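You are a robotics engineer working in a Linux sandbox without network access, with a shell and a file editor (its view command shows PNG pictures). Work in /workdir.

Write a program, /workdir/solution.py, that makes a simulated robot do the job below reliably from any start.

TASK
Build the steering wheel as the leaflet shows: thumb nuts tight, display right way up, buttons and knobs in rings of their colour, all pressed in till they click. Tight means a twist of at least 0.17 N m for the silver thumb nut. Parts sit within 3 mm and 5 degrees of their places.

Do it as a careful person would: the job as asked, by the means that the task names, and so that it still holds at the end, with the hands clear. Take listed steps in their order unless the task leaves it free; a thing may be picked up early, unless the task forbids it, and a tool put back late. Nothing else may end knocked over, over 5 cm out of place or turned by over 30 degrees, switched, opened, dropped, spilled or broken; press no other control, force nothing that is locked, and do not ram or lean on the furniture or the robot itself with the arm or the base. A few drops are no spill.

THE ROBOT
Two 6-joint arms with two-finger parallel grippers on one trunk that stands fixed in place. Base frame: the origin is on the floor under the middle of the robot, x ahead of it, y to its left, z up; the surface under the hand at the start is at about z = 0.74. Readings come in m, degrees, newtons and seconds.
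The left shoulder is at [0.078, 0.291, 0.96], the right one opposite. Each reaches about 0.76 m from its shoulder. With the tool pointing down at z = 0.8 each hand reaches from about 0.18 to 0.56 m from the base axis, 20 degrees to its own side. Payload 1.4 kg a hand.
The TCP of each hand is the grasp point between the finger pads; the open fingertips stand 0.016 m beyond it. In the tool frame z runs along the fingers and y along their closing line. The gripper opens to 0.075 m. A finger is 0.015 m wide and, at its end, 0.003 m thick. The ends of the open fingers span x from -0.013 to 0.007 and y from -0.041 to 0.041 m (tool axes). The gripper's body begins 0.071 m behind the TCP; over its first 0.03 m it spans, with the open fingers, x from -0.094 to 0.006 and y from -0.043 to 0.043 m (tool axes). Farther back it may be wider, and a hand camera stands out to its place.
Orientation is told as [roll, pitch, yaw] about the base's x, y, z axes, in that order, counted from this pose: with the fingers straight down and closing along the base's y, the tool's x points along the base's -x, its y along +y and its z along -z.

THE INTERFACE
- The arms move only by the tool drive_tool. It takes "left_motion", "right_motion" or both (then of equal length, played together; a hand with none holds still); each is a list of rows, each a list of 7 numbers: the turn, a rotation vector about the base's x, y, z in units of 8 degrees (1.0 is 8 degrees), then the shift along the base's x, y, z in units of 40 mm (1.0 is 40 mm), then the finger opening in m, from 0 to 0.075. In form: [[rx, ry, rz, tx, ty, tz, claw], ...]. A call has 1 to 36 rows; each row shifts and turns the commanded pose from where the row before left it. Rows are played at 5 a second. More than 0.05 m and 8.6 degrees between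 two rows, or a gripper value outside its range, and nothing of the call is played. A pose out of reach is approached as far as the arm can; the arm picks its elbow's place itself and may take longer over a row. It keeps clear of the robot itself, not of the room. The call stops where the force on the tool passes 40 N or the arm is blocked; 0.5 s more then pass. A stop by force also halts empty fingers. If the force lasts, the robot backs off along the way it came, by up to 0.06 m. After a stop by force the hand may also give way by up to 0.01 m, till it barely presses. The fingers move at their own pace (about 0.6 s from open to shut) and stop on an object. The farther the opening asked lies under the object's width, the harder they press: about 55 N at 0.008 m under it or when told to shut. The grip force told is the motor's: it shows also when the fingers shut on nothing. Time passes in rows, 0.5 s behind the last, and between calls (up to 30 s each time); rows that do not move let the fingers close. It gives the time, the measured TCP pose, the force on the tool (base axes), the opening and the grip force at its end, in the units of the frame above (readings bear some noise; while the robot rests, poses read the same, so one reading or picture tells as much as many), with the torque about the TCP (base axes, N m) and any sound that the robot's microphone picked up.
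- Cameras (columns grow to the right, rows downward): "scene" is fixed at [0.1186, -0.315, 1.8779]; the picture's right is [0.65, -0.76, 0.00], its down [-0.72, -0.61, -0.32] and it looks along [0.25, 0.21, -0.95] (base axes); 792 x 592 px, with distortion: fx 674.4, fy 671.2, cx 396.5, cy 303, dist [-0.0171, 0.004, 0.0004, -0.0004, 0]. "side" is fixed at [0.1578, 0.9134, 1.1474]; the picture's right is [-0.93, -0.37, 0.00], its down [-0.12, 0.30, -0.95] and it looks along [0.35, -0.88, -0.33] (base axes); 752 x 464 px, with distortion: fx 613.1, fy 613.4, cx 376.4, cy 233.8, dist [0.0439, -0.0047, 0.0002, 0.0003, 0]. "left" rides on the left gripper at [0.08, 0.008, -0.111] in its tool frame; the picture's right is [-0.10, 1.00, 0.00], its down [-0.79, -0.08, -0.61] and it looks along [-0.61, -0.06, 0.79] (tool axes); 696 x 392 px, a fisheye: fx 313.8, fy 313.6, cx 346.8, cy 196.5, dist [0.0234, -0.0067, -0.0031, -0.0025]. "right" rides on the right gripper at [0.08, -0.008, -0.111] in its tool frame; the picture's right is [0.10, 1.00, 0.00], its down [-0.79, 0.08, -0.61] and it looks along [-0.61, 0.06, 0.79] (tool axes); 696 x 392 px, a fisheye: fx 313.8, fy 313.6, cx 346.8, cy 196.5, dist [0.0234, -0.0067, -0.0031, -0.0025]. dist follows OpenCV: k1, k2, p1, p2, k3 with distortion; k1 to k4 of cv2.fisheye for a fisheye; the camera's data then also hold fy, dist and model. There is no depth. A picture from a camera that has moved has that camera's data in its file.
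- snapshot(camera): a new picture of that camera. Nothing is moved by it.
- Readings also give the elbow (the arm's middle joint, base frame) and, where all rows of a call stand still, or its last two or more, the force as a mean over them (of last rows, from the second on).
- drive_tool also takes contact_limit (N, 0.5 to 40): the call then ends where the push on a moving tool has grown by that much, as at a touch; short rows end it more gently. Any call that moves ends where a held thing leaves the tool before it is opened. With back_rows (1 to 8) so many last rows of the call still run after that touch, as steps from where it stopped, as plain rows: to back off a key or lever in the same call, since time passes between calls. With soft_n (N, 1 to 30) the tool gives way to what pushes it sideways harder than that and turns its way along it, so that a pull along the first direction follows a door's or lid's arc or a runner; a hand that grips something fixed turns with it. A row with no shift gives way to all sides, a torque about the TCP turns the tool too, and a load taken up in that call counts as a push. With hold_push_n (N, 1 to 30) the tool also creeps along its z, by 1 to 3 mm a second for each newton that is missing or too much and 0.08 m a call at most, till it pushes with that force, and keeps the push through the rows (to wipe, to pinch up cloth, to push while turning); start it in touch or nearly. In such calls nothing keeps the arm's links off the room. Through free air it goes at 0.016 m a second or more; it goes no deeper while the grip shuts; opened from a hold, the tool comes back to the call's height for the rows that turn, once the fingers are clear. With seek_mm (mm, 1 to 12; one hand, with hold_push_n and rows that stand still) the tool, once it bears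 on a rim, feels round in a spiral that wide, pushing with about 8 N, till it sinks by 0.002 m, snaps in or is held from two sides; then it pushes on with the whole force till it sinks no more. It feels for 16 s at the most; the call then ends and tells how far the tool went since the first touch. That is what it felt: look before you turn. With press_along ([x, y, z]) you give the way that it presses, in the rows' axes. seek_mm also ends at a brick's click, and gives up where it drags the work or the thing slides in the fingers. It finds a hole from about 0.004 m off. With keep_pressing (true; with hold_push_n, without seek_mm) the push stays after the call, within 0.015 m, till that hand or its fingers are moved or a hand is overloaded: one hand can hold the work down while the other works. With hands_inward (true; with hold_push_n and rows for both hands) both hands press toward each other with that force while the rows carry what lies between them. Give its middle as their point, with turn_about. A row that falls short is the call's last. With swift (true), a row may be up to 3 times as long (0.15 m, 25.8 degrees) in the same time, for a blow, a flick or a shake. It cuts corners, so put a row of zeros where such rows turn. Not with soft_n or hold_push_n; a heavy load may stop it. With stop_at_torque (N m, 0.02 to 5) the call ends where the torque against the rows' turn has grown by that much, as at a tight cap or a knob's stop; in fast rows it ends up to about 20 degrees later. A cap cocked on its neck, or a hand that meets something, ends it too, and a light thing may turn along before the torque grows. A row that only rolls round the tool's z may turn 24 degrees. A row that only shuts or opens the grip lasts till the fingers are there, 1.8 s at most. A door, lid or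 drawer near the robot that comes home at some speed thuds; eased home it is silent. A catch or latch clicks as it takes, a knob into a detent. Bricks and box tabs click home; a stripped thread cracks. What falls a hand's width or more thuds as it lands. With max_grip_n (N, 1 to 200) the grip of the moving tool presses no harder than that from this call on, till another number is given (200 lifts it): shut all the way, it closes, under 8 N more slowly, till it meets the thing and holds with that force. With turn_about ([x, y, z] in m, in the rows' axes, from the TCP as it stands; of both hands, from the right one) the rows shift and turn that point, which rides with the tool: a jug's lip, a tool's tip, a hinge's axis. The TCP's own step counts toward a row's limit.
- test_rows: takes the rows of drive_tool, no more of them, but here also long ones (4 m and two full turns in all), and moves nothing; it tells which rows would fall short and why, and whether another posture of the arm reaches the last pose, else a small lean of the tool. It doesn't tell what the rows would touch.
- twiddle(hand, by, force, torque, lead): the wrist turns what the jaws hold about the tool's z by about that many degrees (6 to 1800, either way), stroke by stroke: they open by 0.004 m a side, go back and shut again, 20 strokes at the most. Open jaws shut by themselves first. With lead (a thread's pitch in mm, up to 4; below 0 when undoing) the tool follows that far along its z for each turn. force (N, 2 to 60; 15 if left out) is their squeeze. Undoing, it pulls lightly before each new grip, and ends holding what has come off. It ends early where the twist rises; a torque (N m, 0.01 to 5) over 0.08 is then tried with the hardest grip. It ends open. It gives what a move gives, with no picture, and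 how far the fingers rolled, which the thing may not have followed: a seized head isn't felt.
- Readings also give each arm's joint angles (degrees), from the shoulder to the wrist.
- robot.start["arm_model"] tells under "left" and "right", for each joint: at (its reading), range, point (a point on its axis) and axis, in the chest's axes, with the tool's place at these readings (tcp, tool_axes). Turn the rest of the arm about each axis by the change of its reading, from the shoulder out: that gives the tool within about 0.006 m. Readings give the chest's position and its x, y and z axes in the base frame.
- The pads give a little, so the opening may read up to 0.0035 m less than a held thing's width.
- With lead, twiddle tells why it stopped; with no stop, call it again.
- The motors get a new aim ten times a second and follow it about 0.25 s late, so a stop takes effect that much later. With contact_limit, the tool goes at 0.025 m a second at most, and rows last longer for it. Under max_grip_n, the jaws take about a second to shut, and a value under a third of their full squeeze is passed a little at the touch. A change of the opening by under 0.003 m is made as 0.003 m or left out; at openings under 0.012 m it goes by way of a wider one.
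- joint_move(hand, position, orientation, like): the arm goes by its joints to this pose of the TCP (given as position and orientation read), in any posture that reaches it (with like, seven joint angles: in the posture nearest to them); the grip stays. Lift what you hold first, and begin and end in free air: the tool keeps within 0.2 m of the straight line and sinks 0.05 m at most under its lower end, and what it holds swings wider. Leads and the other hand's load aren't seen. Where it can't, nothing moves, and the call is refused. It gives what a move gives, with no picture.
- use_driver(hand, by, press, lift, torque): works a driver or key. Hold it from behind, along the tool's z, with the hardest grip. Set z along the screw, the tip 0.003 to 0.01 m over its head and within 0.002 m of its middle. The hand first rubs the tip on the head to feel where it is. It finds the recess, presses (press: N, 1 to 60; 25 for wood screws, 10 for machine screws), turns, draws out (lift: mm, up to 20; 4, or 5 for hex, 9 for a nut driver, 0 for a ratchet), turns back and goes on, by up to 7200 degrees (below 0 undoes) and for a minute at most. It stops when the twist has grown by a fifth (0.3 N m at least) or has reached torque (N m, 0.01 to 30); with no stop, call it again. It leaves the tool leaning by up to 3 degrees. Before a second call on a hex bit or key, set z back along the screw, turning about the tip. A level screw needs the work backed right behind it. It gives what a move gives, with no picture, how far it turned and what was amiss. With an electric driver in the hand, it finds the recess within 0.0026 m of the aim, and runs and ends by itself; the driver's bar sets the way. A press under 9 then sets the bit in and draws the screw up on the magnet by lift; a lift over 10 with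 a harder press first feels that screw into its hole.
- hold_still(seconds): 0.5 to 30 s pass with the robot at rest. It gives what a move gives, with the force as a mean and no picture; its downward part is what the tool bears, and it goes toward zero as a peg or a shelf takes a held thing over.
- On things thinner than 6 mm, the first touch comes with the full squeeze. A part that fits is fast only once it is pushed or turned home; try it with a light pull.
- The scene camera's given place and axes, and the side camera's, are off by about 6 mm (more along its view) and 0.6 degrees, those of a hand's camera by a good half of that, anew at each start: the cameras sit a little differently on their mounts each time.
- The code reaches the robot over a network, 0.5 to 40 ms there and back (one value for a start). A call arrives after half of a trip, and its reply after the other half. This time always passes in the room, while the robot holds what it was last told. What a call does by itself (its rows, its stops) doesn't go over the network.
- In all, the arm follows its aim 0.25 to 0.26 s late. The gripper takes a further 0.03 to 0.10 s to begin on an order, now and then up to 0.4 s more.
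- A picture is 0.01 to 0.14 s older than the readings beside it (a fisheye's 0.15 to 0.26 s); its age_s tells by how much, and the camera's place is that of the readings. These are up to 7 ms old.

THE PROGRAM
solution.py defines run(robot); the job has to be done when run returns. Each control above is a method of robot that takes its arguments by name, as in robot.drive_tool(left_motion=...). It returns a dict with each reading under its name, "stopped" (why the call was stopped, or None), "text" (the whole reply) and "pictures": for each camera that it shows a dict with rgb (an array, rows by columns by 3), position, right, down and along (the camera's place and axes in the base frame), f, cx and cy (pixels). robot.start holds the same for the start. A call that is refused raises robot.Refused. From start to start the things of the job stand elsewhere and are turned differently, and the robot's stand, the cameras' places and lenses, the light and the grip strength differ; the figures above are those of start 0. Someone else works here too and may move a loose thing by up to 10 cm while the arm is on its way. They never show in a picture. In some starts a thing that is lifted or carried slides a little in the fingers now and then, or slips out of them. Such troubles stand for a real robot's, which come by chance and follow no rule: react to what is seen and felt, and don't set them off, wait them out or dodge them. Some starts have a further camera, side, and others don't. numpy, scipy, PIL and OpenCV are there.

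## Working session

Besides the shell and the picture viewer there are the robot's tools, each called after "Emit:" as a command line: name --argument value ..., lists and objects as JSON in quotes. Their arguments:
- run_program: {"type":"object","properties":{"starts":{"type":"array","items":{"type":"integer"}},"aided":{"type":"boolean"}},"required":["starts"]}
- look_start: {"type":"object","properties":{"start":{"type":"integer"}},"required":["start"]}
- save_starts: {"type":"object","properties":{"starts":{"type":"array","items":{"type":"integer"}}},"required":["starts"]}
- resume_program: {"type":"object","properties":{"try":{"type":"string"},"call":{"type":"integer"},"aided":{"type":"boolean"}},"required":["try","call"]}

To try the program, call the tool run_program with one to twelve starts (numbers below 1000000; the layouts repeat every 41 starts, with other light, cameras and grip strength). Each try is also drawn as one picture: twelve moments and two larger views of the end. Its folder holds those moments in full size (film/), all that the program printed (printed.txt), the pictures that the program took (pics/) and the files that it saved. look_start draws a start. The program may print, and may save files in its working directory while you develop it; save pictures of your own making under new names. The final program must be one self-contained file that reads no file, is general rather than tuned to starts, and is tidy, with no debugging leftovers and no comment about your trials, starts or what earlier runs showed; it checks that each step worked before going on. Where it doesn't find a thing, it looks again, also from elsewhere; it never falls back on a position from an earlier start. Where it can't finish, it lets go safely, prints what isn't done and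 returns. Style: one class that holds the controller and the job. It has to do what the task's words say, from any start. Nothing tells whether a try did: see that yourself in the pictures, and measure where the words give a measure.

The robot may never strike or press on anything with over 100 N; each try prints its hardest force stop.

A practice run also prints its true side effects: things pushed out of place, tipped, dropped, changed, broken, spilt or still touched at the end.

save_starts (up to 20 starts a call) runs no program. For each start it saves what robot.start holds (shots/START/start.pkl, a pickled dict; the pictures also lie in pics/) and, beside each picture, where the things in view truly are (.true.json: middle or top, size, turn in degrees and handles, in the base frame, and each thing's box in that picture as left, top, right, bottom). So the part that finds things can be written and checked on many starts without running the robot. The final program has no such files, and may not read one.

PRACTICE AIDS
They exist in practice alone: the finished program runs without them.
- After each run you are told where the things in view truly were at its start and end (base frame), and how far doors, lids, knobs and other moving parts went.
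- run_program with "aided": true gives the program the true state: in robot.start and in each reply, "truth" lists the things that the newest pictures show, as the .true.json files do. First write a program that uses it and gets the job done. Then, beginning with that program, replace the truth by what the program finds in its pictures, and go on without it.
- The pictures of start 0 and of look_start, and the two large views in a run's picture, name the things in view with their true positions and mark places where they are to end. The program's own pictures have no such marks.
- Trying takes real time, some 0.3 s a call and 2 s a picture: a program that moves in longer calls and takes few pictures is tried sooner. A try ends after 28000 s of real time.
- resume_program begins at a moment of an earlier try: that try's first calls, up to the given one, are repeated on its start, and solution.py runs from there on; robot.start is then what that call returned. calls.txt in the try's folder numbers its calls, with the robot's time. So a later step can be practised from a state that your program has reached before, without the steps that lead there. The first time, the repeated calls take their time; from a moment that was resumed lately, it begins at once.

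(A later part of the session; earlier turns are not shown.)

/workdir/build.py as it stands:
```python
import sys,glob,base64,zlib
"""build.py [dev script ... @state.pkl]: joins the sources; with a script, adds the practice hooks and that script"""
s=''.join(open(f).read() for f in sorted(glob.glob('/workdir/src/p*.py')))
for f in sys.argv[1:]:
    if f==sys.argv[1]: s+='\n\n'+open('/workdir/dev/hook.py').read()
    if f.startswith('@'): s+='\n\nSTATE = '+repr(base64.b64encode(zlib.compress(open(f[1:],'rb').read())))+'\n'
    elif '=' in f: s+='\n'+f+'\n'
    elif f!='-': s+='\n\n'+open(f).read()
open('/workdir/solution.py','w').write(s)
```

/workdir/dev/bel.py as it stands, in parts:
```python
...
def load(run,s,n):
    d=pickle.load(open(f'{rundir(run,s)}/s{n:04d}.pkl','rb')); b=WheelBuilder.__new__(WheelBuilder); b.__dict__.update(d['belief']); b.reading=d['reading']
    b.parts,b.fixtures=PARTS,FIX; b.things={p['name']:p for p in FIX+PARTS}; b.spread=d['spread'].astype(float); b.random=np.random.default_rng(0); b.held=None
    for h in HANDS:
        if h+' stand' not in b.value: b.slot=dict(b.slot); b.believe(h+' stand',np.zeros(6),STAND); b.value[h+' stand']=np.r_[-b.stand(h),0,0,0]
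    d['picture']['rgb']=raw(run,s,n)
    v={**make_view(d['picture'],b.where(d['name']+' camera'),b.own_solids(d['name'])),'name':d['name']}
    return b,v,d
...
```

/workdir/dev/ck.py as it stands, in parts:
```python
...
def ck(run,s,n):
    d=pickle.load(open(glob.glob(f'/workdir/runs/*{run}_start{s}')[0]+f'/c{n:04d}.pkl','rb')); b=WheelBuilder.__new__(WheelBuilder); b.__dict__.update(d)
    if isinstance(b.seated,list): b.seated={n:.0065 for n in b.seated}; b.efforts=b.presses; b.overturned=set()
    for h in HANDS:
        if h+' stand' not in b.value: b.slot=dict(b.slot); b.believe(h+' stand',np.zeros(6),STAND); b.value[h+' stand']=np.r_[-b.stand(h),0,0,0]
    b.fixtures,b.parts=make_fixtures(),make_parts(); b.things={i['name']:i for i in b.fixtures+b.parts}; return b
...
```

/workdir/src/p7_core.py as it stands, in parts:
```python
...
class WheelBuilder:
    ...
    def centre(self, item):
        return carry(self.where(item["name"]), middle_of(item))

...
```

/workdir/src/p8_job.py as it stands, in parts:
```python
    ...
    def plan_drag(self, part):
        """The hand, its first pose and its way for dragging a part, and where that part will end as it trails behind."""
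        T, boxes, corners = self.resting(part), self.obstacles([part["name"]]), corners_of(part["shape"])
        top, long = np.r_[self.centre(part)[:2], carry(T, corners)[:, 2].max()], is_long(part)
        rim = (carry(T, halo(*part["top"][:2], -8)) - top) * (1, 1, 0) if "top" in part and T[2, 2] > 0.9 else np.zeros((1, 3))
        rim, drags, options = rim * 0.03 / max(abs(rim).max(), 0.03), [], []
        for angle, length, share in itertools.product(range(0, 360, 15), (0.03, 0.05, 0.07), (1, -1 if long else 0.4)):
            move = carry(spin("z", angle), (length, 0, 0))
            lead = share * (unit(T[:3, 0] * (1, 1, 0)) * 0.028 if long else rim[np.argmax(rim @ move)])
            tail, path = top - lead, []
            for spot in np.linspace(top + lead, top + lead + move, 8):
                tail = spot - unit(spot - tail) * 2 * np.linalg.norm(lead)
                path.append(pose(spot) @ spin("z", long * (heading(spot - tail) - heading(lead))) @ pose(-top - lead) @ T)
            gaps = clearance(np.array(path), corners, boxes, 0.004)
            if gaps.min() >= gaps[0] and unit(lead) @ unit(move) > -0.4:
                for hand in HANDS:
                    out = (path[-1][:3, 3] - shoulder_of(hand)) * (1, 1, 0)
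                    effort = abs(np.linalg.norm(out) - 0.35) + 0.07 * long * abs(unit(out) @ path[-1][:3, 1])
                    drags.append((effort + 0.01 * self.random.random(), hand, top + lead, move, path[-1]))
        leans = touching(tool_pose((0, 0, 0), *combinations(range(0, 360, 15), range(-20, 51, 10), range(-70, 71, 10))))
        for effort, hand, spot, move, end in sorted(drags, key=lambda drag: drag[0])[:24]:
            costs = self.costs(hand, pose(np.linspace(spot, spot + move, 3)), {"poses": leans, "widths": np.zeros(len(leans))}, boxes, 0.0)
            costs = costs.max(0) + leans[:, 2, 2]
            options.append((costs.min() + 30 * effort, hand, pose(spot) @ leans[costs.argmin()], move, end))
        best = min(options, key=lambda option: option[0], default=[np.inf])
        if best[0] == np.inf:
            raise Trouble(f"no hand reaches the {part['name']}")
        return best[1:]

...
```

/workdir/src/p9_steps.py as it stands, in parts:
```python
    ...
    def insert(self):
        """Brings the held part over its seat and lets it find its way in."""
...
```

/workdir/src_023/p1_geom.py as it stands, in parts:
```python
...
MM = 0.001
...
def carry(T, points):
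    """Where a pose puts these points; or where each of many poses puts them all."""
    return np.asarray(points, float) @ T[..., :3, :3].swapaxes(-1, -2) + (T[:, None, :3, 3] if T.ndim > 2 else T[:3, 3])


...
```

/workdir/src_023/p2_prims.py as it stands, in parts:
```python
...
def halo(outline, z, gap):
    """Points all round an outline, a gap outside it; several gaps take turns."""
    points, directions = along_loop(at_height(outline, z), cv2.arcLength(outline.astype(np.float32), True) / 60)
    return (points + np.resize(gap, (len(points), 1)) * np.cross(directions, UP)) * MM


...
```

```bash
cd /workdir; cat src/p5_parts.py
```

```text
# ---------------------------------------------------------------- the things of the job
# The jig's frame has its origin on the table under the hub, x to the right and y away from the robot.
# A part's frame has its origin on the face that comes to rest, with z up.

TABLE = 0.74
STUDS = ((27, 10), (-27, 10), (0, -26))
STUD_TIP = 82
DARK = np.array([-0.7, -0.7, -0.7])
SILVER = ((0.8, 0.8, 1.2), (-7, 0, 7))
WOOD = (5, 0, -5)
RINGS = {"white": (-62, 36), "blue": (62, 36), "yellow": (-65, 72), "orange": (65, 72), "red": (-98, 62),
         "green": (98, 62), "purple": (-54, -36), "gold": (54, -36)}
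KNOBS = ("purple", "gold")
BUTTONS = tuple(colour for colour in RINGS if colour not in KNOBS)
CLICKING = ("button", "knob", "display", "grip")
RING_CONTRAST = {"red": (2, 0, 0), "yellow": (0.9, 0.9, 0), "white": (0.5, 0.5, 0.5), "green": (0, 2, 0),
                 "orange": (1.4, 0, 0), "blue": (0, 0, 2), "purple": (1, 0, 1.5), "gold": (0.9, 0.9, 0)}
CAP_CONTRAST = {"red": (2, -2, 0), "yellow": (0.7, 0.7, -1.4), "white": SILVER, "green": (-2, 2, 0),
                "orange": (1.3, 0, -1.3), "blue": (-1, 0, 1), "purple": (0, -1.5, 1.5), "gold": (0.7, 0.7, -1.4)}
ANY_TURN = tuple(range(0, 360, 15))
NUT_OVERTURNED = shift(z=12.5 * MM) @ spin("y", 180)


def holes(centres, radius, z, contrast=(-1, -1, -1)):
    return [mark(circle(x, y, radius), z, contrast, 0.005) for x, y in centres]


def box_outline(half_x, half_y, radius):
    return rounded(rectangle(radius - half_x, half_x - radius, radius - half_y, half_y - radius), radius)


def turned_body(profile, contrast):
    """A convex body of revolution from pairs of radius and height."""
    return solid(np.concatenate([at_height(circle(0, 0, radius), z) for radius, z in profile]), contrast, 0.005)


def lying(height, axis="y", tilt=0.0, odds=1.0):
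    """A way to rest on a level top, and how readily it is believed."""
    return shift(z=height * MM) @ spin(axis, tilt), odds


def holds(places, lows, pitches=np.arange(-28, 57, 4)):
    """Tool poses for these pinches at all pitches, with the fingers' lowest point at each of the heights; the first is the best."""
    index, low, pitch = combinations(range(len(places)), lows, pitches)
    x, y, yaw, width, slant = np.array([(*middle, *more) for middle, *more in places])[index.astype(int)].T
    leans = tool_pose((0, 0, 0), yaw, pitch) @ pose(-PAD)
    return {"poses": shift(x * MM, y * MM, low * MM - lowest(leans, FINGER_TIPS)) @ leans, "widths": width * MM,
            "fault": slant / 50 + np.hypot(x, y) / 400 + (pitch - 8) ** 2 / 4000 + (low != lows[0]), "lying": np.zeros(len(x), bool)}


def some(ways, chosen):
    return {key: column[chosen] for key, column in ways.items()}


def overhang(ways):
    """How far the fingertips of these holds reach under the part's lower face."""
    return np.maximum(abs(ways["poses"][:, 2, 1]) * ways["widths"] / 2 - lowest(ways["poses"], FINGER_TIPS), 0.0)


def one_way(T, width):
    return {"poses": T[None], "widths": np.array([width])}


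def corner_holds(outline, low):
    """Pinches from each corner of a rounded triangle to the side that lies opposite, square to it or at a slant."""
    points, places = along_loop(at_height(outline, 0), 0.5)[0][:, :2], []
    for (corner, facing), slant in itertools.product(zip(STUDS, (-53.1, 53.1, 0)), range(-24, 25, 8)):
        frame = spin("z", facing + slant)[:2, :2]
        across, along = ((points - corner) @ frame).T
        near, far = along[abs(across) < 7].min(), along[abs(across) < 7].max()
        if far - near < 66:
            places += [(corner + frame[:, 1] * (near + far) / 2, facing + slant + flip, far - near, slant ** 2 / 8) for flip in (0, 180)]
    return holds(places, [low])


def round_holds(radius, height, low):
    """Ways to hold a round part that stands, and one that lies with its x downward; the steepest of these can seat it."""
    yaw, pitch = np.array([(0, pitch) for pitch in range(54, 111, 4)] + [(180, -pitch) for pitch in range(46, 103, 4)]).T
    leans, steep = tool_pose((0, 0, 0), yaw, pitch), (0 < pitch) & (pitch < 78)
    tips, z = carry(leans, FINGER_TIPS), height / 2 * MM - carry(leans, [PAD])[:, 0, 2]
    z = np.where(steep, np.maximum(z, 1.2 * MM - tips[..., 2].min(1)), z)
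    on_its_side = {"poses": shift((radius - 1.8) * MM - tips[..., 0].max(1), 0, z) @ leans, "widths": np.full(len(z), 2 * radius * MM),
                   "fault": 0.3 + steep * (pitch - 58) ** 2 / 1500, "lying": np.ones(len(z), bool)}
    return joined(holds([((0, 0), yaw, 2 * radius, 0) for yaw in ANY_TURN], [low]), on_its_side)


def long_holds(width):
    return holds([((x, 0), yaw, width, abs(x)) for x in (0, -12, 12) for yaw in (0, 180)], [2.5])


def leaning_holds(width, height, overlap=4.5):
    """Pinches from the foot of a block's near side to its far upper edge, for a hand that leans to reach far."""
    roll, yaw, pitch, skew = combinations(range(4, 23, 2), (0, 180), range(24, 57, 4), (0, 4, 8))
    cos, sin = np.cos(np.radians(roll)), np.sin(np.radians(roll))
    foot = np.minimum((height * cos - width * sin - overlap) / cos, 2.5)
    near, far = np.maximum(foot, 0) * sin - width / 2 * cos, width / 2 * cos + height * sin
    poses = spin("x", roll) @ shift(0, (near + far) / 2 * MM, (width / 2 * sin + foot * cos) * MM) @ touching(tool_pose((0, 0, 0), yaw, pitch))
    return {"poses": spin("z", skew * np.sign(poses[:, 0, 2])) @ poses, "widths": (far - near + skew / 8) * MM,
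            "fault": 0.2 + (roll / 25) ** 2 + (pitch - 8) ** 2 / 8000 + skew / 100, "lying": np.zeros(len(roll), bool)}


def joined(*tables):
    return {key: np.concatenate([ways[key] for ways in tables]) for key in tables[0]}


def skin_of(item):
    """Points all over a small part; a long one is taken without its pins."""
    if is_round(item):
        corners = corners_of(item["shape"])
        return np.linspace(corners, corners * (1, 1, 0) + item["core"], 4).reshape(-1, 3)
    corners = item["shape"][0]["points"]
    section = corners[ConvexHull(corners[:, 1:]).vertices] * (0, 1, 1)
    section = np.concatenate([section, along_loop(section, 3 * MM)[0]])
    return np.linspace(*(section + (sign * (corners[:, 0].max() - 3 * MM), 0, 0) for sign in (1, -1)), 45).reshape(-1, 3)


def rough_holds(item, T, floor):
    """Pinches on a part at T from any side and at a slant, as deep as the floor lets them go."""
    long, skin = is_long(item), skin_of(item)
    yaw, pitch, roll, outward = combinations(range(0, 360, 6 if long else 12), (-32, -16, 0, 16, 30, 38, 44, 49), range(-40, 41, 4), range(1 + long))
    poses = inverse(T) @ tool_pose(carry(T, item["core"]), yaw, pitch, roll) @ pose(-PAD)
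    along, _, up = np.degrees(np.arcsin(np.minimum(abs(poses[:, :3, 1]), 1.0))).T
    poses[:, 0, 3] -= outward * np.sign(poses[:, 0, 2]) * np.maximum(skin[:, 0].max() - (10 + 0.5 * along) * MM, 0.0)
    slant = (along / 45) ** 2 + (up / item["slant"]) ** 2 if long else np.minimum(up, 90 - up) / 90
    fault = slant + (pitch - 8) ** 2 / 4000 + roll ** 2 / 1500 + 0.2 * outward
    fit = np.maximum(*(joint_room(arm_angles(hand, T @ poses @ shift(z=-0.035))) for hand in HANDS)) > -4
    if long:
        fit &= (along < (31 if floor > TABLE else 54)) & (up < item["slant"])
    elif T[2, 2] < -0.75:
        fit &= (pitch < -30) | (pitch > 40)
    best = np.flatnonzero(fit)[np.argsort(fault[fit])[:3000]]
    poses, fault, leans = poses[best], fault[best], T @ poses[best]
    x, y, z = np.moveaxis(carry(inverse(poses), skin).astype(np.float32), -1, 0)
    lifts = unit(leans[:, 2, :3] * (1, 0, 1))
    across = (unit(poses[:, :3, 1] * (not long, 1, 1)) @ skin.T).astype(np.float32)

    def reaches(values, rise):
        """The extremes of these values among the points that the fingers cover when they have risen by so much."""
        u, w = x - (rise * lifts[:, 0])[:, None], 15.5 * MM - z + (rise * lifts[:, 2])[:, None]
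        covered = (w > np.maximum(0.2 * (4.5 * MM - u), 0)) & (u < 7 * MM) & (u > -4 * MM - 0.87 * w)
        return np.array([np.where(covered, sign * values, -1.0).max(1) for sign in (1, -1)])

    rise = 0.0
    for _ in range(2):
        sides = reaches(y, rise - 1 * MM)
        widths, middles = sides.sum(0), (sides[0] - sides[1]) / 2
        tips = lowest(leans @ shift(y=middles), FINGER_TIPS) - abs(leans[:, 2, 1]) * opening_for(leans, widths) / 2
        rise = np.maximum(floor - 0.5 * MM - tips, 0.0) / np.linalg.norm(leans[:, 2, :3:2], axis=1)
    missed = [(np.array([across.max(1), -across.min(1)]) - reaches(across, rise + margin * MM)).max(0) / MM for margin in (2.0, 5.0)]
    ways = {"poses": poses @ pose(rise[:, None] * lifts) @ shift(y=middles), "widths": widths, "fault": fault + 0.15 * np.minimum(missed[1], 4)}
    return some(ways, (widths < WIDE_OPEN - 0.007) & (missed[0] < 1.5))


def thing(name, shape, paint, around, rests, turns=(0,), **more):
    """A thing's edges, its colours, points just off it, its ways to rest and the turns that leave it the same."""
    return {"name": name, "shape": shape, "paint": paint, "halo": around, "turns": turns,
            "rests": [T for T, _ in rests], "odds": [odds for _, odds in rests], "proud": 0.0, "lay": [0], "shows": 0.5, **more}


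def jig():
    base, hub, label = rectangle(-139.8, 139.8, -85.1, 39.5), circle(0, 0, 37, 48), rectangle(-30.3, 30.3, -82.9, -69.4)
    shape = [wall(base, 0, 7, ((-2.2, 0, 1.2), (-3, 0, 3))), mark(label, 7, (1.6, 0.4, -0.6)), wall(hub, 34, 40, SILVER, 0.012),
             prism(base, 0, 6.8), prism(circle(0, 0, 36.5), 34, 39.8), prism(circle(0, 0, 27), 7, 34)]
    shape += [prism(circle(x, -52.4, 6), 7, 58, ((1.5, 1, 0), (-5, 0, 6))) for x in (-105.4, 105.4)]
    shape += [prism(circle(x, y, 3, 8), 40, STUD_TIP) for x, y in STUDS]
    shape += [prism(circle(x, y, 6.5, 8), 7, 10) for x in (-128, 128) for y in (-74, 28)]
    paint = [patch(base, 7, "grey", 1, 4, [circle(0, 0, 50), label]), patch(hub, 40, "white", 0.6)]
    spikes = np.array([(x, y, STUD_TIP) for x, y in STUDS] + [(x, -52.4, 58) for x in (-105.4, 105.4)]) * MM
    return thing("jig", shape, paint, halo(base, 3, (6, 12, 20)), [lying(0)], top=(base, 7, "grey"), spikes=spikes)


def board(name, half_x, half_y, height, radius, centres, sockets, covered=()):
    """A wooden board with holes that parts stand in."""
    outline = rectangle(-half_x, half_x, -half_y, half_y)
    shape = [prism(outline, 0, height, WOOD, 0.02)] + holes(centres, radius, height)
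    return thing(name, shape, [patch(outline, height, "wood", 1, 3, covered)], halo(outline, height / 2, (7, 13, 22)),
                 [lying(0)], top=(outline, height, "wood"),
                 sockets=[(kind, shift(x * MM, y * MM, height * MM) @ spin("z", yaw)) for kind, x, y, yaw in sockets])


def rack():
    centres = [(x, 0) for x in range(-120, 121, 48)]
    return board("rack", 140, 20, 18, 6.3, centres, [("button", x, y, 0) for x, y in centres])


def tray():
    centres = [(-95, 20), (-95, -20), (-37, 20), (-37, -20), (35, 32), (85, 32), (30, -32), (90, -32)]
    sockets = [("grip", -95, 0, 90), ("grip", -37, 0, 90), ("display", 60, 32, 0), ("knob", 30, -32, 0), ("knob", 90, -32, 0)]
    return board("tray", 120, 60, 12, 3.8, centres, sockets, [rectangle(15, 105, 5, 60)])


def leaflet():
    sheet, rest = rectangle(-210, 210, 0, 297), lying(3, "x", 60)
    panels = [rectangle(112, 190, 18, 68), rectangle(20, 85, 28, 68), rectangle(-185, -125, 212, 232), rectangle(125, 178, 216, 238)]
    bench, _, _ = patch(rectangle(-210, 210, -30, 0), 1, "bench")
    paint = [patch(panel, 0, "dark") for panel in panels] + [patch(sheet, 0, "paper", 2, 4, panels)]
    return thing("leaflet", [prism(sheet, -4, 0, SILVER, 0.02)], paint + [(carry(inverse(rest[0]), bench), "bench", 2)],
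                 halo(panels[0], 0, 12), [rest], ground="paper")


def paddle_bar():
    outline = mirrored([(8.8, -37.7), (14.3, -35.3), (34.1, -18.6), (39.2, -15.1), (46.6, -12.8), (76, -10), (78.3, -32.8),
                        (80.9, -34.9), (95.3, -30.4), (97.8, -22.8), (97.9, 24.8), (95.4, 32.7), (81.7, 37), (78.4, 36.3),
                        (76.5, 16.5), (37.4, 22)])
    pieces = (rectangle(-98, -77, -34, 36), rectangle(77, 98, -34, 36), rectangle(-77, 77, -11, 19),
              np.array([(-38, -11), (-10, -37), (10, -37), (38, -11)]))
    shape = [wall(outline, 0, 4, (-0.9, 0, 0.9), 0.012)] + holes(STUDS, 3.45, 4, (1.2, 0, -1.2))
    lobes = [((x, y), yaw, 20, 0) for x in (-87.5, 87.5) for y in (-23, 27) for yaw in (90, -90)]
    return thing("paddle bar", shape + [prism(piece, 0.5, 3.9) for piece in pieces], [patch(outline, 4, "blue")],
                 halo(outline, 2, (4, 8)), [lying(22), lying(0, odds=0.8)], kind="plate", depth=(STUD_TIP - 40) * MM, seat=shift(z=40 * MM),
                 holds=holds(lobes, [-5, 0.7]), lay=[], blocks=rectangle(-60, 60, -40, 40))


def wheel_plate():
    outline = mirrored([(39.4, -61.8), (74.8, -62), (88.6, -63.2), (100.5, -65.7), (110.5, -67.4), (119.8, -63.4), (128, -56.7),
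                        (130.3, -44.9), (130.9, -9.3), (130.2, 28.2), (128.1, 52.1), (121.5, 66.7), (112.2, 80.4),
                        (97.2, 85.7), (78.8, 89.1), (39.4, 89.7)])
    shape, paint = [wall(outline, 0, 4, DARK), prism(outline * 0.98, 0.5, 3.9)], [patch(outline, 4, "black", 1, 4)]
    for colour, (x, y) in RINGS.items():
        outer, inner = (14.5, 10.9) if colour in KNOBS else (11.25, 7.4)
        contrast = np.array(RING_CONTRAST[colour])
        shape += [mark(circle(x, y, outer, 32), 4, contrast), mark(circle(x, y, inner, 32), 4, -contrast)]
        paint.append((at_height(circle(x, y, (outer + inner) / 2, 10), 4) * MM, colour, 0.06))
    rims = [((x, -8), yaw, 29.5, 0) for x in (-115, 115) for yaw in (90, -90)]
    return thing("wheel plate", shape, paint, halo(outline, 2, (5, 10, 18)), [lying(22), lying(0, odds=0.8)], top=(outline, 4, "black"),
                 kind="plate", depth=(STUD_TIP - 58) * MM, seat=shift(z=58 * MM), holds=holds(rims, [-5, 0.7]), lay=[], blocks=rectangle(-60, 60, -40, 40))


def triangle(name, colour, height, seat, low):
    outline = rounded(STUDS, 9.25, 24)
    if colour == "white":
        shape = [mark(outline, height, SILVER, 0.008), prism(outline, 0, height)]
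    else:
        shape = [prism(outline, 0, height, (1.2, -1.2, 0), 0.008)]
    on_edge = [(shift(z=gap * MM) @ spin("x", 90) @ spin("z", yaw), 0.65) for gap, yaw in ((19.3, 180), (24.9, 53.1), (24.9, -53.1))]
    return thing(name, shape + holes(STUDS, 3.35, height), [patch(outline, height, colour, 1, 2, [circle(*stud, 3) for stud in STUDS])],
                 halo(outline, height * 0.7, 6), [lying(0), *on_edge], top=(outline, height, colour), kind="plate",
                 depth=(STUD_TIP - seat) * MM, seat=shift(z=seat * MM), holds=corner_holds(outline, low))


def thumb_nut(number):
    outline = circle(0, 0, 11.22, 24)
    shape = [mark(outline, 12.5, SILVER, 0.005), prism(outline, 0, 12.5)] + holes([(0, 0)], 3.04, 12.5)
    paint = [patch(outline, 12.5, "white", 1, 1.5, [circle(0, 0, 3.5)]), patch(circle(0, 0, 1.6), 12.2, "dark", 0.4, 0)]
    return thing(f"thumb nut {number + 1}", shape, paint, halo(outline, 8, 7), [lying(0), lying(11, "y", 90, 0.75)], ANY_TURN,
                 kind="nut", depth=12 * MM, proud=6 * MM, seat=shift(*np.r_[STUDS[number], 70] * MM), holds=round_holds(11, 12.5, 2.5),
                 core=6.3 * MM * UP, lay=[0, 1], shows=0.8)


def button(colour):
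    shape = [turned_body([(8.88, 0), (8.88, 9.1), (6, 12.55)], CAP_CONTRAST[colour]),
             turned_body([(4.6, -11.9), (5.48, -10.9), (5.48, 0)], (-1, -1, 0))]
    return thing(colour + " button", shape, [(ball(6, 6.5), colour, 1), (ball(3.3, -7.5), "dark", 0.5)], ball(17, 6.5),
                 [lying(9, "y", 90), lying(8.6, "y", 73), lying(12.1, odds=0.85), lying(13.1, "y", 180, 0.8)], ANY_TURN,
                 kind="button", depth=12 * MM, proud=1 * MM, seat=shift(*np.r_[RINGS[colour], 62] * MM), holds=round_holds(9, 9.3, 2),
                 core=4.7 * MM * UP, lay=[0, 1])


def knob(colour):
    shape = [turned_body([(11.1, 0), (11.1, 11.3), (8.6, 14)], CAP_CONTRAST[colour]), prism(circle(0, 0, 4, 8), -8, 0)]
    paint = [patch(circle(0, 0, 11), 7, colour)]
    return thing(colour + " knob", shape, paint, ball(20, 7), [lying(8), lying(11.1, "y", 90, 0.75), lying(8.4, "y", 49, 0.75), lying(14, "y", 180, 0.75)], ANY_TURN,
                 kind="knob", depth=8 * MM, proud=1 * MM, seat=shift(*np.r_[RINGS[colour], 62] * MM), holds=round_holds(11, 11.3, 2.5),
                 core=5.7 * MM * UP, lay=[0, 1])


def display():
    outline, screen = box_outline(41, 21.5, 3), rectangle(-35.3, 35.3, -16.3, 10.9)
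    shape = [prism(outline, 0, 15.5, (-0.7, -0.7, 0), 0.025), mark(screen, 15.5, (0, 1, 0), 0.006)]
    paint = [patch(screen, 15.5, "screen"), patch(outline, 15.5, "dark", 1, 1.2, [screen])]
    return thing("display", shape + [prism(circle(x, 0, 3, 8), -8, 0) for x in (-25, 25)], paint, halo(outline, 10, 5),
                 [lying(8), lying(7.3, "x", 23, 0.85), lying(7.3, "x", -23, 0.85)],
                 kind="display", depth=8 * MM, proud=1.5 * MM, seat=shift(0, 62 * MM, 62 * MM),
                 holds=joined(long_holds(44), leaning_holds(44, 16)), core=8 * MM * UP, slant=23)


def grip(side):
    corner = 5.7 * unit(np.array([(1, 0, 0), (0, 1, 0), (0, 0, 1), (1, 1, 1), *itertools.permutations((0.87, 0.5, 0))]))
    body = np.concatenate([(corner + (40.7, 8.3, 3.5)) * signs for signs in itertools.product((1, -1), repeat=3)]) + 9.2 * UP
    shape = [solid(body, ((-3.2, 0, 2.5), (1.2, 1.2, 1.2)), 0.008)] + [prism(circle(x, 0, 2.8, 8), -8, 0, DARK, 0.003) for x in (-20, 20)]
    outline = box_outline(46, 14, 3)
    paint = [patch(outline, 9.2, "rubber", 1, 3), (np.array([(x, 0, z) for x in (-20, 20) for z in (-3.5, -6)]) * MM, "rubber", 0.2)]
    return thing(side + " grip", shape, paint, halo(outline, 9.2, 7),
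                 [lying(8), lying(7.6, "x", 42, 0.95), lying(14, "x", 90, 0.95), lying(18.4, "x", 180, 0.7)], (0, 180),
                 kind="grip", depth=8 * MM, proud=1.5 * MM, seat=shift(-116 * MM * side_of(side), -10 * MM, 62 * MM) @ spin("z", 90),
                 holds=long_holds(28), core=9.2 * MM * UP, slant=70, lay=[0, 2], unseen_on=("grey", "black"), shows=0.8)


def make_fixtures():
    return [jig(), rack(), tray(), leaflet()]


def make_parts():
    """The parts in the leaflet's order, each with its seat on the jig and the ways to hold it."""
    plates = [paddle_bar(), triangle("spacer", "white", 14, 44, 3), wheel_plate(), triangle("clamp plate", "red", 8, 62, 1.2)]
    return (plates + [thumb_nut(number) for number in range(3)] + [button(colour) for colour in BUTTONS]
            + [knob(colour) for colour in KNOBS] + [display()] + [grip(side) for side in HANDS])


def corners_of(shape):
    return np.concatenate([feature["points"] for feature in shape])


def middle_of(item):
    return item["paint"][0][0].mean(0)


def is_round(item):
    return item["turns"] is ANY_TURN


def is_long(item):
    return "core" in item and not is_round(item)


def facing(item, poses, eye):
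    """These poses of a thing; a long part is rolled about its core to face the eye."""
    if not is_long(item):
        return poses
    _, y, z = (np.einsum("ij,ijk->ik", eye - poses[:, :3, 3], poses[:, :3, :3]) - item["core"]).T
    return poses @ pose(item["core"]) @ spin("x", np.degrees(np.arctan2(-y, z))) @ pose(-item["core"])


def lies(item, T):
    """Whether a round part is on its side."""
    return is_round(item) & (abs(T[..., 2, 2]) < 0.75)


def alike(item, A, B):
    """Whether two poses of a thing are much the same."""
    agreement = (A[:3, :3] * (B @ spin("z", item["turns"]))[:, :3, :3]).sum(2)
    return (np.linalg.norm(carry(A, middle_of(item)) - carry(B, middle_of(item))) < 0.018
            and ((agreement[:, 0] > 0.8) & (agreement[:, 2] > 0.975)).any())


def squared(item, T, width):
    """A part's pose T in the tool's frame once the fingers have shut to this width; None if that fits none of its holds."""
    ways = item["holds"]
    misfit = abs(ways["widths"] - 1 * MM - width)
    if misfit.min() > 2 * MM:
        return None
    if is_round(item):
        T = T @ spin("z", heading(T[1, :2]) - 90)
        T = T @ spin("z", 180 * (T[2, 0] < 0))
    lines = ways["poses"][:, :3, 1] @ T[:3, :3].T
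    apart = np.linalg.norm(carry(T @ ways["poses"], [PAD])[:, 0] - PAD, axis=1)
    best = np.argmin(np.arccos(np.clip(lines[:, 1], -1, 1)) + 10 * apart + 0.25 * (misfit / MM) ** 2)
    axis = np.cross(lines[best], (0, 1, 0))
    T = pose(PAD, turn(unit(axis) * math.atan2(np.linalg.norm(axis), lines[best, 1]))) @ pose(-PAD) @ T
    return shift(y=-(T @ ways["poses"][best])[1, 3]) @ T


def boxes_of(shape, T):
    """Boxes around the solids of a shape."""
    yaw, faces = heading(T[:3, 1]), [T[:3, 2]] * int(0.1 < T[2, 2] < 0.9999)
    return [box_around(carry(T, feature["points"]), yaw, faces) for feature in shape if feature["kind"] == "solid"]
```

```bash
cd /workdir; ls runs/026_start71/o*.jpg | xargs -n1 basename | tr '\n' ' '; dev/M 026 71 3 48 53 70 74 83 cols=3 w=520
```

```text
o0003.jpg o0005.jpg o0007.jpg o0009.jpg o0011.jpg o0013.jpg o0015.jpg o0017.jpg o0019.jpg o0020.jpg o0022.jpg o0024.jpg o0026.jpg o0029.jpg o0031.jpg o0033.jpg o0035.jpg o0037.jpg o0039.jpg o0042.jpg o0045.jpg o0048.jpg o0050.jpg o0053.jpg o0064.jpg o0067.jpg o0070.jpg o0072.jpg o0074.jpg o0082.jpg o0085.jpg o0087.jpg o0089.jpg [ WARN:0@0.057] global loadsave.cpp:275 findDecoder imread_('/workdir/runs/026_start71/o0083.jpg'): can't open/read file: check file path/integrity
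Traceback (most recent call last):
  File "/workdir/dev/M", line 13, in <module>
    w=int(o.get('w',464)); im=cv2.resize(im,(w,im.shape[0]*w//im.shape[1]),interpolation=cv2.INTER_AREA)
                                               ^^^^^^^^
AttributeError: 'NoneType' object has no attribute 'shape'
```

View /workdir/v/a.png

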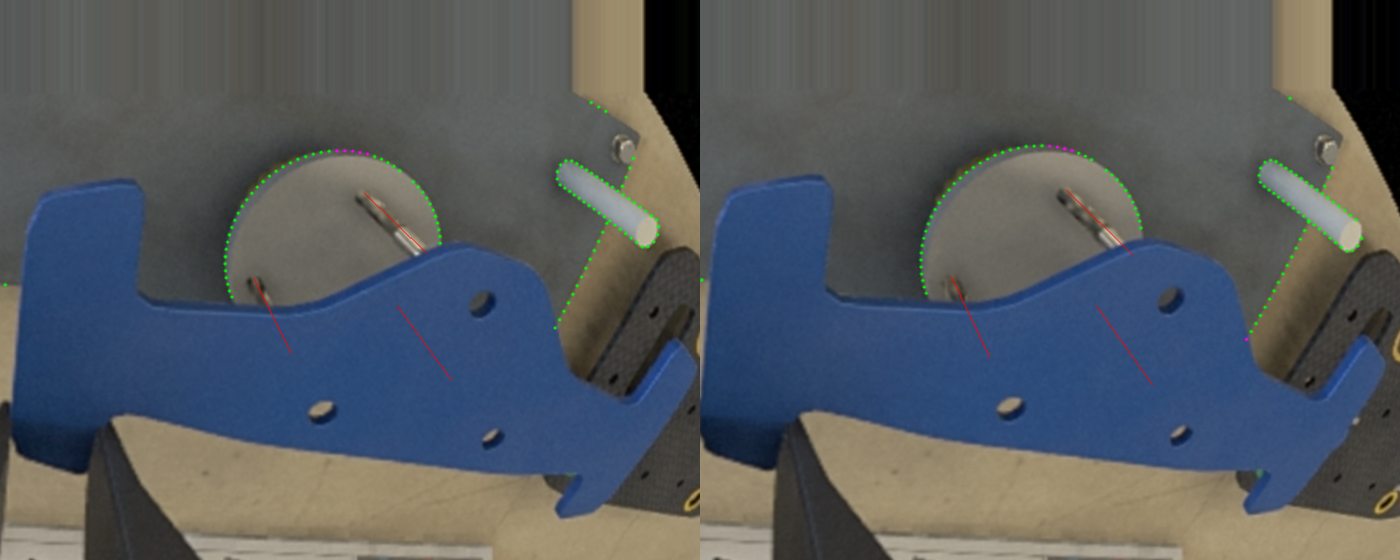

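```bash
cd /workdir; dev/M 026 71 3 48 53 70 74 82 cols=3 w=520
```

```text
(no output)
```

View /workdir/v/a.png

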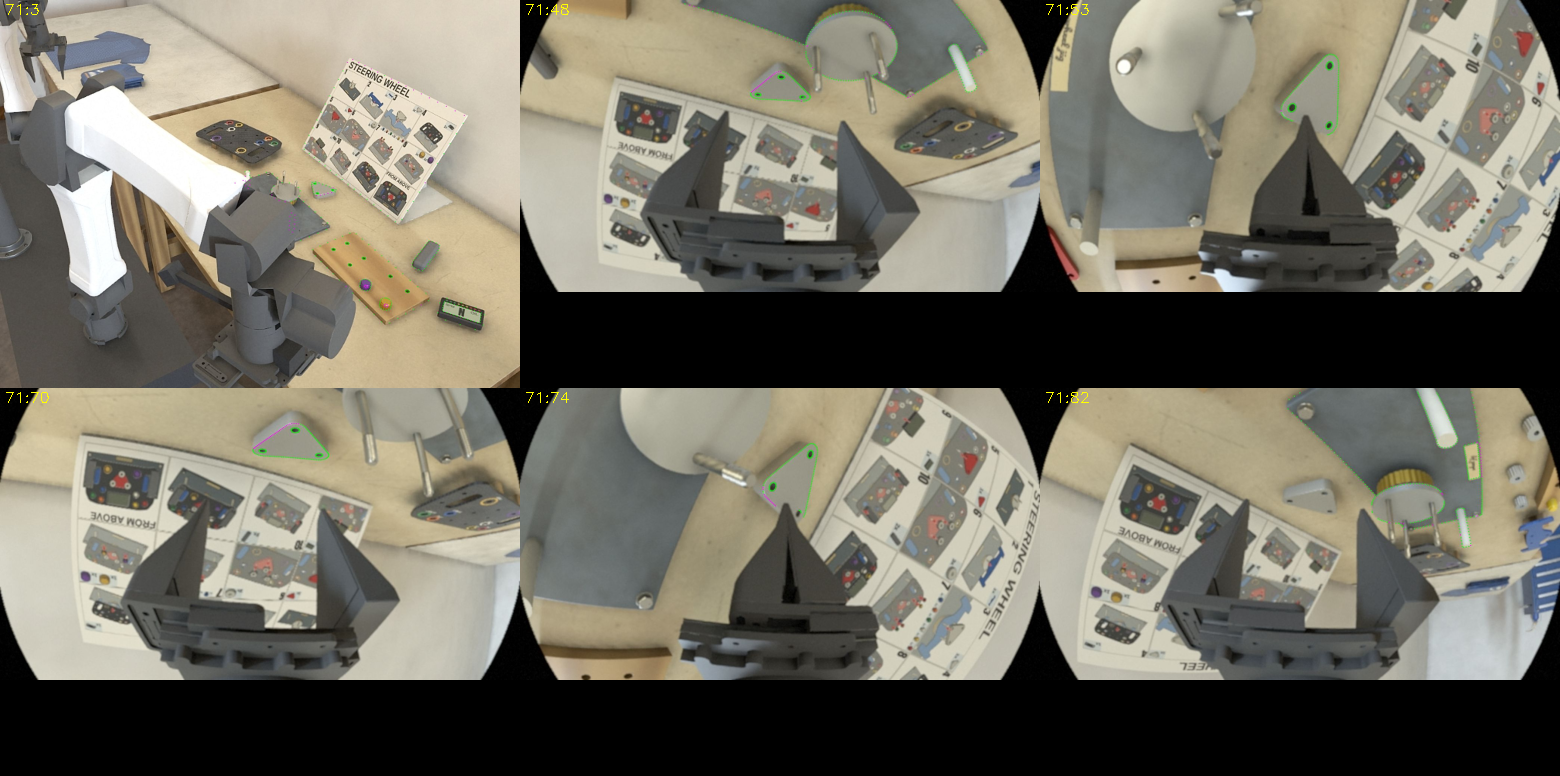

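```bash
cd /workdir; for s in 45 54 80 95; do echo == $s; dev/K 026 $s 0 400 170 | grep -v "spot s\|fingers" | grep -A1 "plan_drag\|P5\|TROUBLE" | grep -v "^--"; done
```

```text
== 45
[27] plan_drag -> left tool [635 14 769 75 0 -30] move [0. 70. 0.] from [660 -12 740 119 0] to [660 58 740 119 0]
[43] see l spacer ok 0.94  | true [671 -7 747] y119 t0 bel-true [-1.7 -3.9 -0.1] y119 t0
[51] d l n24 [648 79 765 77 -3 -34] e66 P5 F [1.5 -2.7 5.4] w0.0 g39 
[52] ==== left grip aside t115
== 54
[21] plan_drag -> right tool [720 -545 759 -105 20 60] move [-49.5 49.5 0.] from [741 -576 740 84 0] to [692 -527 740 84 0]
[23] see r clamp plate ok 0.78/0.80  | true [745 -576 744] y84 t0 bel-true [2.4 -1.2 0.] y84 t0
[30] d r n23 [675 -496 755 -108 18 66] e79 P5 F [4.5 -4. 6.1] w0.0 g44 
[31] ==== clamp plate aside t71
[35] plan_drag -> right tool [697 -520 761 -105 10 50] move [-60.6 35. 0.] from [719 -548 740 90 0] to [659 -513 740 90 0]
[37] see r clamp plate ok 0.90  | true [724 -548 744] y90 t0 bel-true [1.8 0.2 -0.] y89 t0
[44] d r n23 [643 -484 756 -107 8 57] e87 P5 F [2.2 -2.2 4.] w0.0 g36 
[45] ==== left grip aside t101
== 80
[21] plan_drag -> right tool [673 -116 769 -45 10 40] move [-35. -60.6 0.] from [705 -100 740 175 0] to [670 -161 740 175 0]
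[23] see r spacer ok 0.91  | true [708 -90 747] y174 t0 bel-true [-2.3 -1.9 0.5] y175 t0
[32] d r n23 [644 -171 754 -43 11 45] e73 P5 F [2.8 5.8 6.5] w0.0 g39 
[33] ==== spacer aside t73
[38] plan_drag -> right tool [691 -105 768 -90 0 40] move [-35. -60.6 0.] from [710 -98 740 175 0] to [675 -158 740 175 0]
[40] see r spacer ok 0.98  | true [713 -87 747] y174 t0 bel-true [-1.4 -2.2 0.1] y174 t0
[48] d r n23 [668 -168 764 -93 -4 45] e79 P5 F [1.8 2.1 5.4] w0.0 g41 
[49] ==== wheel plate aside t107
[69] plan_drag -> left tool [636 189 782 45 10 -20] move [-35. 60.6 0.] from [639 156 762 -96 0] to [604 216 762 -96 0]
[77] d l n5 [634 188 781 45 9 -19] e53 P3 F [-0.8 0.8 4.4] w0.0 g38 
[79] d l n24 [605 251 775 46 10 -22] e75 P5 F [2.7 -0.5 5.5] w0.0 g39 
[81] END t180
== 95
[21] plan_drag -> right tool [727 -564 759 -105 20 60] move [-49.5 49.5 0.] from [742 -579 740 84 0] to [693 -530 740 84 0]
[23] see r clamp plate ok 0.85/0.86  | true [745 -576 744] y84 t0 bel-true [4.4 -4.2 -0.] y84 t0
[32] d r n23 [682 -516 755 -108 18 66] e76 P5 F [4.2 -4.1 6.] w0.0 g44 
[33] ==== clamp plate aside t74
[37] plan_drag -> right tool [703 -537 760 -120 0 50] move [-67.6 18.1 0.] from [717 -550 740 85 0] to [649 -532 740 85 0]
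[39] see r clamp plate ok 0.93  | true [722 -548 744] y85 t0 bel-true [3.6 -2.9 -0.] y84 t0
[46] d r n23 [645 -525 756 -124 -3 56] e83 P5 F [2.2 -1.4 5.7] w0.0 g40 
[47] ==== right grip aside t104
```

```bash
cd /workdir; cat > dev/track.py <<'E'
import sys,glob,pickle,numpy as np
run,s,name=sys.argv[1:4]
last=None
for f in sorted(glob.glob(f'/workdir/runs/*{run}_start{s}/s[0-9]*.pkl')):
    d=pickle.load(open(f,'rb'))
    L=[(tuple((np.array(t['centre'])*1e3).round().astype(int)),round(t['yaw']),t['tilt']) for t in d['truth'] or [] if name in t['name']]
    if L and L!=last: print(f[-8:-4],[(tuple(map(int,a)),b,c) for a,b,c in L]); last=L
E
for s in 54 95; do python dev/track.py 026 $s tray; done; python dev/track.py 026 80 display;  dev/K 026 54 45 400 170 | grep -v fingers | head -50
```

```text
0003 [((698, -360, 756), -73, 0)]
0035 [((699, -375, 756), -69, 0)]
[45] ==== left grip aside t101
[45] plan -> right cost 1.13 tool [658 -262 766 31 40 0] rel pitch 40 w28.0 relay
[47] spot r left grip 0.81 p0.84 e0.97 r0 [665 -260 748 -149 0] 
[49] see r left grip ok 0.79/0.79  
[49] plan -> right cost 1.18 tool [661 -263 766 31 40 0] rel pitch 40 w28.0 relay
[52] see r left grip ok 0.95  
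[55] see r left grip ok 0.97  
[61] see r left grip ok 0.74/0.52  
[61] plan_load -> sqTrue w27.2 place [418 -468 748 160 0] tool [412 -466 764 -19 39 0]
[61] lay_down 
[63] see r left grip ok 0.91  
[65] d r n8 [411 -464 764 -19 39 0] e131 P3 F [-2.6 0.9 4.3] w27.2 g56 
[66] d r n6 [411 -464 766 -19 40 0] e131 P3 F [-1.6 0.6 2.] w27.2 g57 
[66] release 
[69] END t148
```

```bash
cd /workdir; python - <<'E'
import sys; sys.path.insert(0,'dev'); from ed import *
sub(P8,'''        rim = (carry(T, halo(*part["top"][:2], -8)) - top) * (1, 1, 0) if "top" in part and T[2, 2] > 0.9 else np.zeros((1, 3))
        rim, drags, options = rim * 0.03 / max(abs(rim).max(), 0.03), [], []
''','''        rim, drags, options = np.zeros((1, 3)), [], []
        if "top" in part and T[2, 2] > 0.9:
            outline, height, _ = part["top"]
            rim = (carry(T, halo(outline, height, -8)) - top) * (1, 1, 0)
            rim *= (30 - height) * MM / max(abs(rim).max(), 0.03)
''')
sub(P8,'''        """The hand, its first pose and its way for dragging a part, and where that part will end as it trails behind."""
''','''        """The hand, its first pose and its way for dragging a part, and where that part will end as it trails behind.
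        The taller the part, the nearer its middle the fingers must bear, or it tips."""
''')
E
cat dev/ck.py; cat > /tmp/t.py <<'E'
import sys; sys.path.insert(0,'/workdir/dev')
from ck import *
for run,s,n,name in (('026',71,26,'spacer'),('026',71,61,'spacer'),('026',80,33,'spacer'),('026',80,19,'spacer'),('026',54,31,'clamp plate'),('026',54,19,'clamp plate'),('026',45,25,'spacer')):
    import glob
    cs=sorted(int(f[-8:-4]) for f in glob.glob(f'/workdir/runs/{run}_start{s}/c*.pkl')); n=min(cs,key=lambda c:abs(c-n))
    b=ck(run,s,n); p=b.things[name]
    try:
        h,T,m,e=b.plan_drag(p); print(s,n,h,(T[:3,3]*1e3).round(),(m*1e3).round(),(b.centre(p)*1e3).round(), T[:3,2].round(2))
    except Exception as ex: print(s,n,ex)
E
python build.py - MAXFAIL=3; python /tmp/t.py
```

```text
from core import *
def ck(run,s,n):
    d=pickle.load(open(glob.glob(f'/workdir/runs/*{run}_start{s}')[0]+f'/c{n:04d}.pkl','rb')); b=WheelBuilder.__new__(WheelBuilder); b.__dict__.update(d)
    if isinstance(b.seated,list): b.seated={n:.0065 for n in b.seated}; b.efforts=b.presses; b.overturned=set()
    for h in HANDS:
        if h+' stand' not in b.value: b.slot=dict(b.slot); b.believe(h+' stand',np.zeros(6),STAND); b.value[h+' stand']=np.r_[-b.stand(h),0,0,0]
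    b.fixtures,b.parts=make_fixtures(),make_parts(); b.things={i['name']:i for i in b.fixtures+b.parts}; return b
def showtool(T): return np.r_[T[:3, 3] * 1e3, wrap(heading(T[:3, 1]) - 90), math.degrees(math.atan2(-T[2, 0], -T[2, 2])), math.degrees(math.asin(T[2, 1]))].round().astype(int)
71 26 right [680. -76. 766.] [-25. -43.   0.] [697. -60. 754.] [ 0.54  0.54 -0.64]
71 61 right [ 672. -110.  769.] [ -0. -70.   0.] [672. -99. 754.] [ 0.48  0.13 -0.87]
80 33 right [ 666. -162.  768.] [ 0. 50.  0.] [ 670. -160.  754.] [ 0.56  0.32 -0.77]
80 33 right [ 666. -162.  768.] [ 0. 50.  0.] [ 670. -160.  754.] [ 0.56  0.32 -0.77]
54 31 right [ 677. -506.  762.] [-48.  13.   0.] [ 692. -527.  748.] [ 0.57 -0.33 -0.75]
54 31 right [ 677. -506.  762.] [-48.  13.   0.] [ 692. -527.  748.] [ 0.57 -0.33 -0.75]
45 3 left [651.   3. 768.] [ 0. 70.  0.] [660.  -9. 754.] [ 0.57 -0.32 -0.75]
```

```bash
cd /workdir; cat dev/scan.py | head -30; tail -5 solution.py
```

```text
import sys,os,json,time
sys.path.insert(0,'/workdir/dev')
from core import *
exec(open('/workdir/dev/hook.py').read().split("NAMES = ")[1].split("def show")[0].join(["NAMES = ",""]))
def truth(s):
    seen={}
    for f in sorted(glob.glob(f'/workdir/shots/{s}/pics/*.true.json')):
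        d=json.load(open(f))
        for t in (d if isinstance(d,list) else d['things']): seen[(t['name'],tuple(t['centre']))]=t
    return list(seen.values())
for s in sys.argv[1:]:
    st=pickle.load(open(f'/workdir/shots/{s}/start.pkl','rb'))
    class R:
        start=st
        def snapshot(self,camera): return st
    b=WheelBuilder(R()); v=b.snap('scene'); sc={}; note=b.note
    def n2(view,o): sc[o['item']['name']]=(o['score'],o['rest']); note(view,o)
    b.note=n2; t=time.time(); b.spot(v,b.fixtures+b.parts); L=truth(s); bad=[]
    for p in b.parts:
        n=p['name']
        if n in NAMES and n in b.known:
            P=carry(b.where(n),np.array(NAMES[n][1])*MM); d=min([np.linalg.norm(P-t['centre']) for t in L if t['name']==NAMES[n][0]],default=0)
            if d>.035: bad.append(f'{n} {d*1e3:.0f} {sc[n][0]:.2f}')
    print(s,'%.0fs'%(time.time()-t),'missing',[n for n in b.things if n not in b.known],'BAD',bad,[(round(sc[n][0],2),int(sc[n][1])) for n in ('left grip','right grip') if n in sc],flush=True)
    im=cv2.resize(bright(v['picture']['rgb'],.8),None,fx=2,fy=2,interpolation=cv2.INTER_CUBIC); cs=[]
    for n in ('left grip','right grip'):
        if n in b.known:
            v['camera']=b.where('scene camera'); i2=draw(v,b.things[n]['shape'],b.where(n),im=im.copy()); c=to_pixels(v['picture'],carry(inverse(v['camera']),b.centre(b.things[n])))*2
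            cs.append(cv2.getRectSubPix(i2,(130,130),tuple(map(float,c))))
        else: cs.append(np.zeros((130,130,3),np.uint8))
    try: (restore(robot) if STATE else WheelBuilder(robot)).run()
    except Exception: say(traceback.format_exc()); raise
    say('END t%.0f' % _state['time'])

MAXFAIL=3
```

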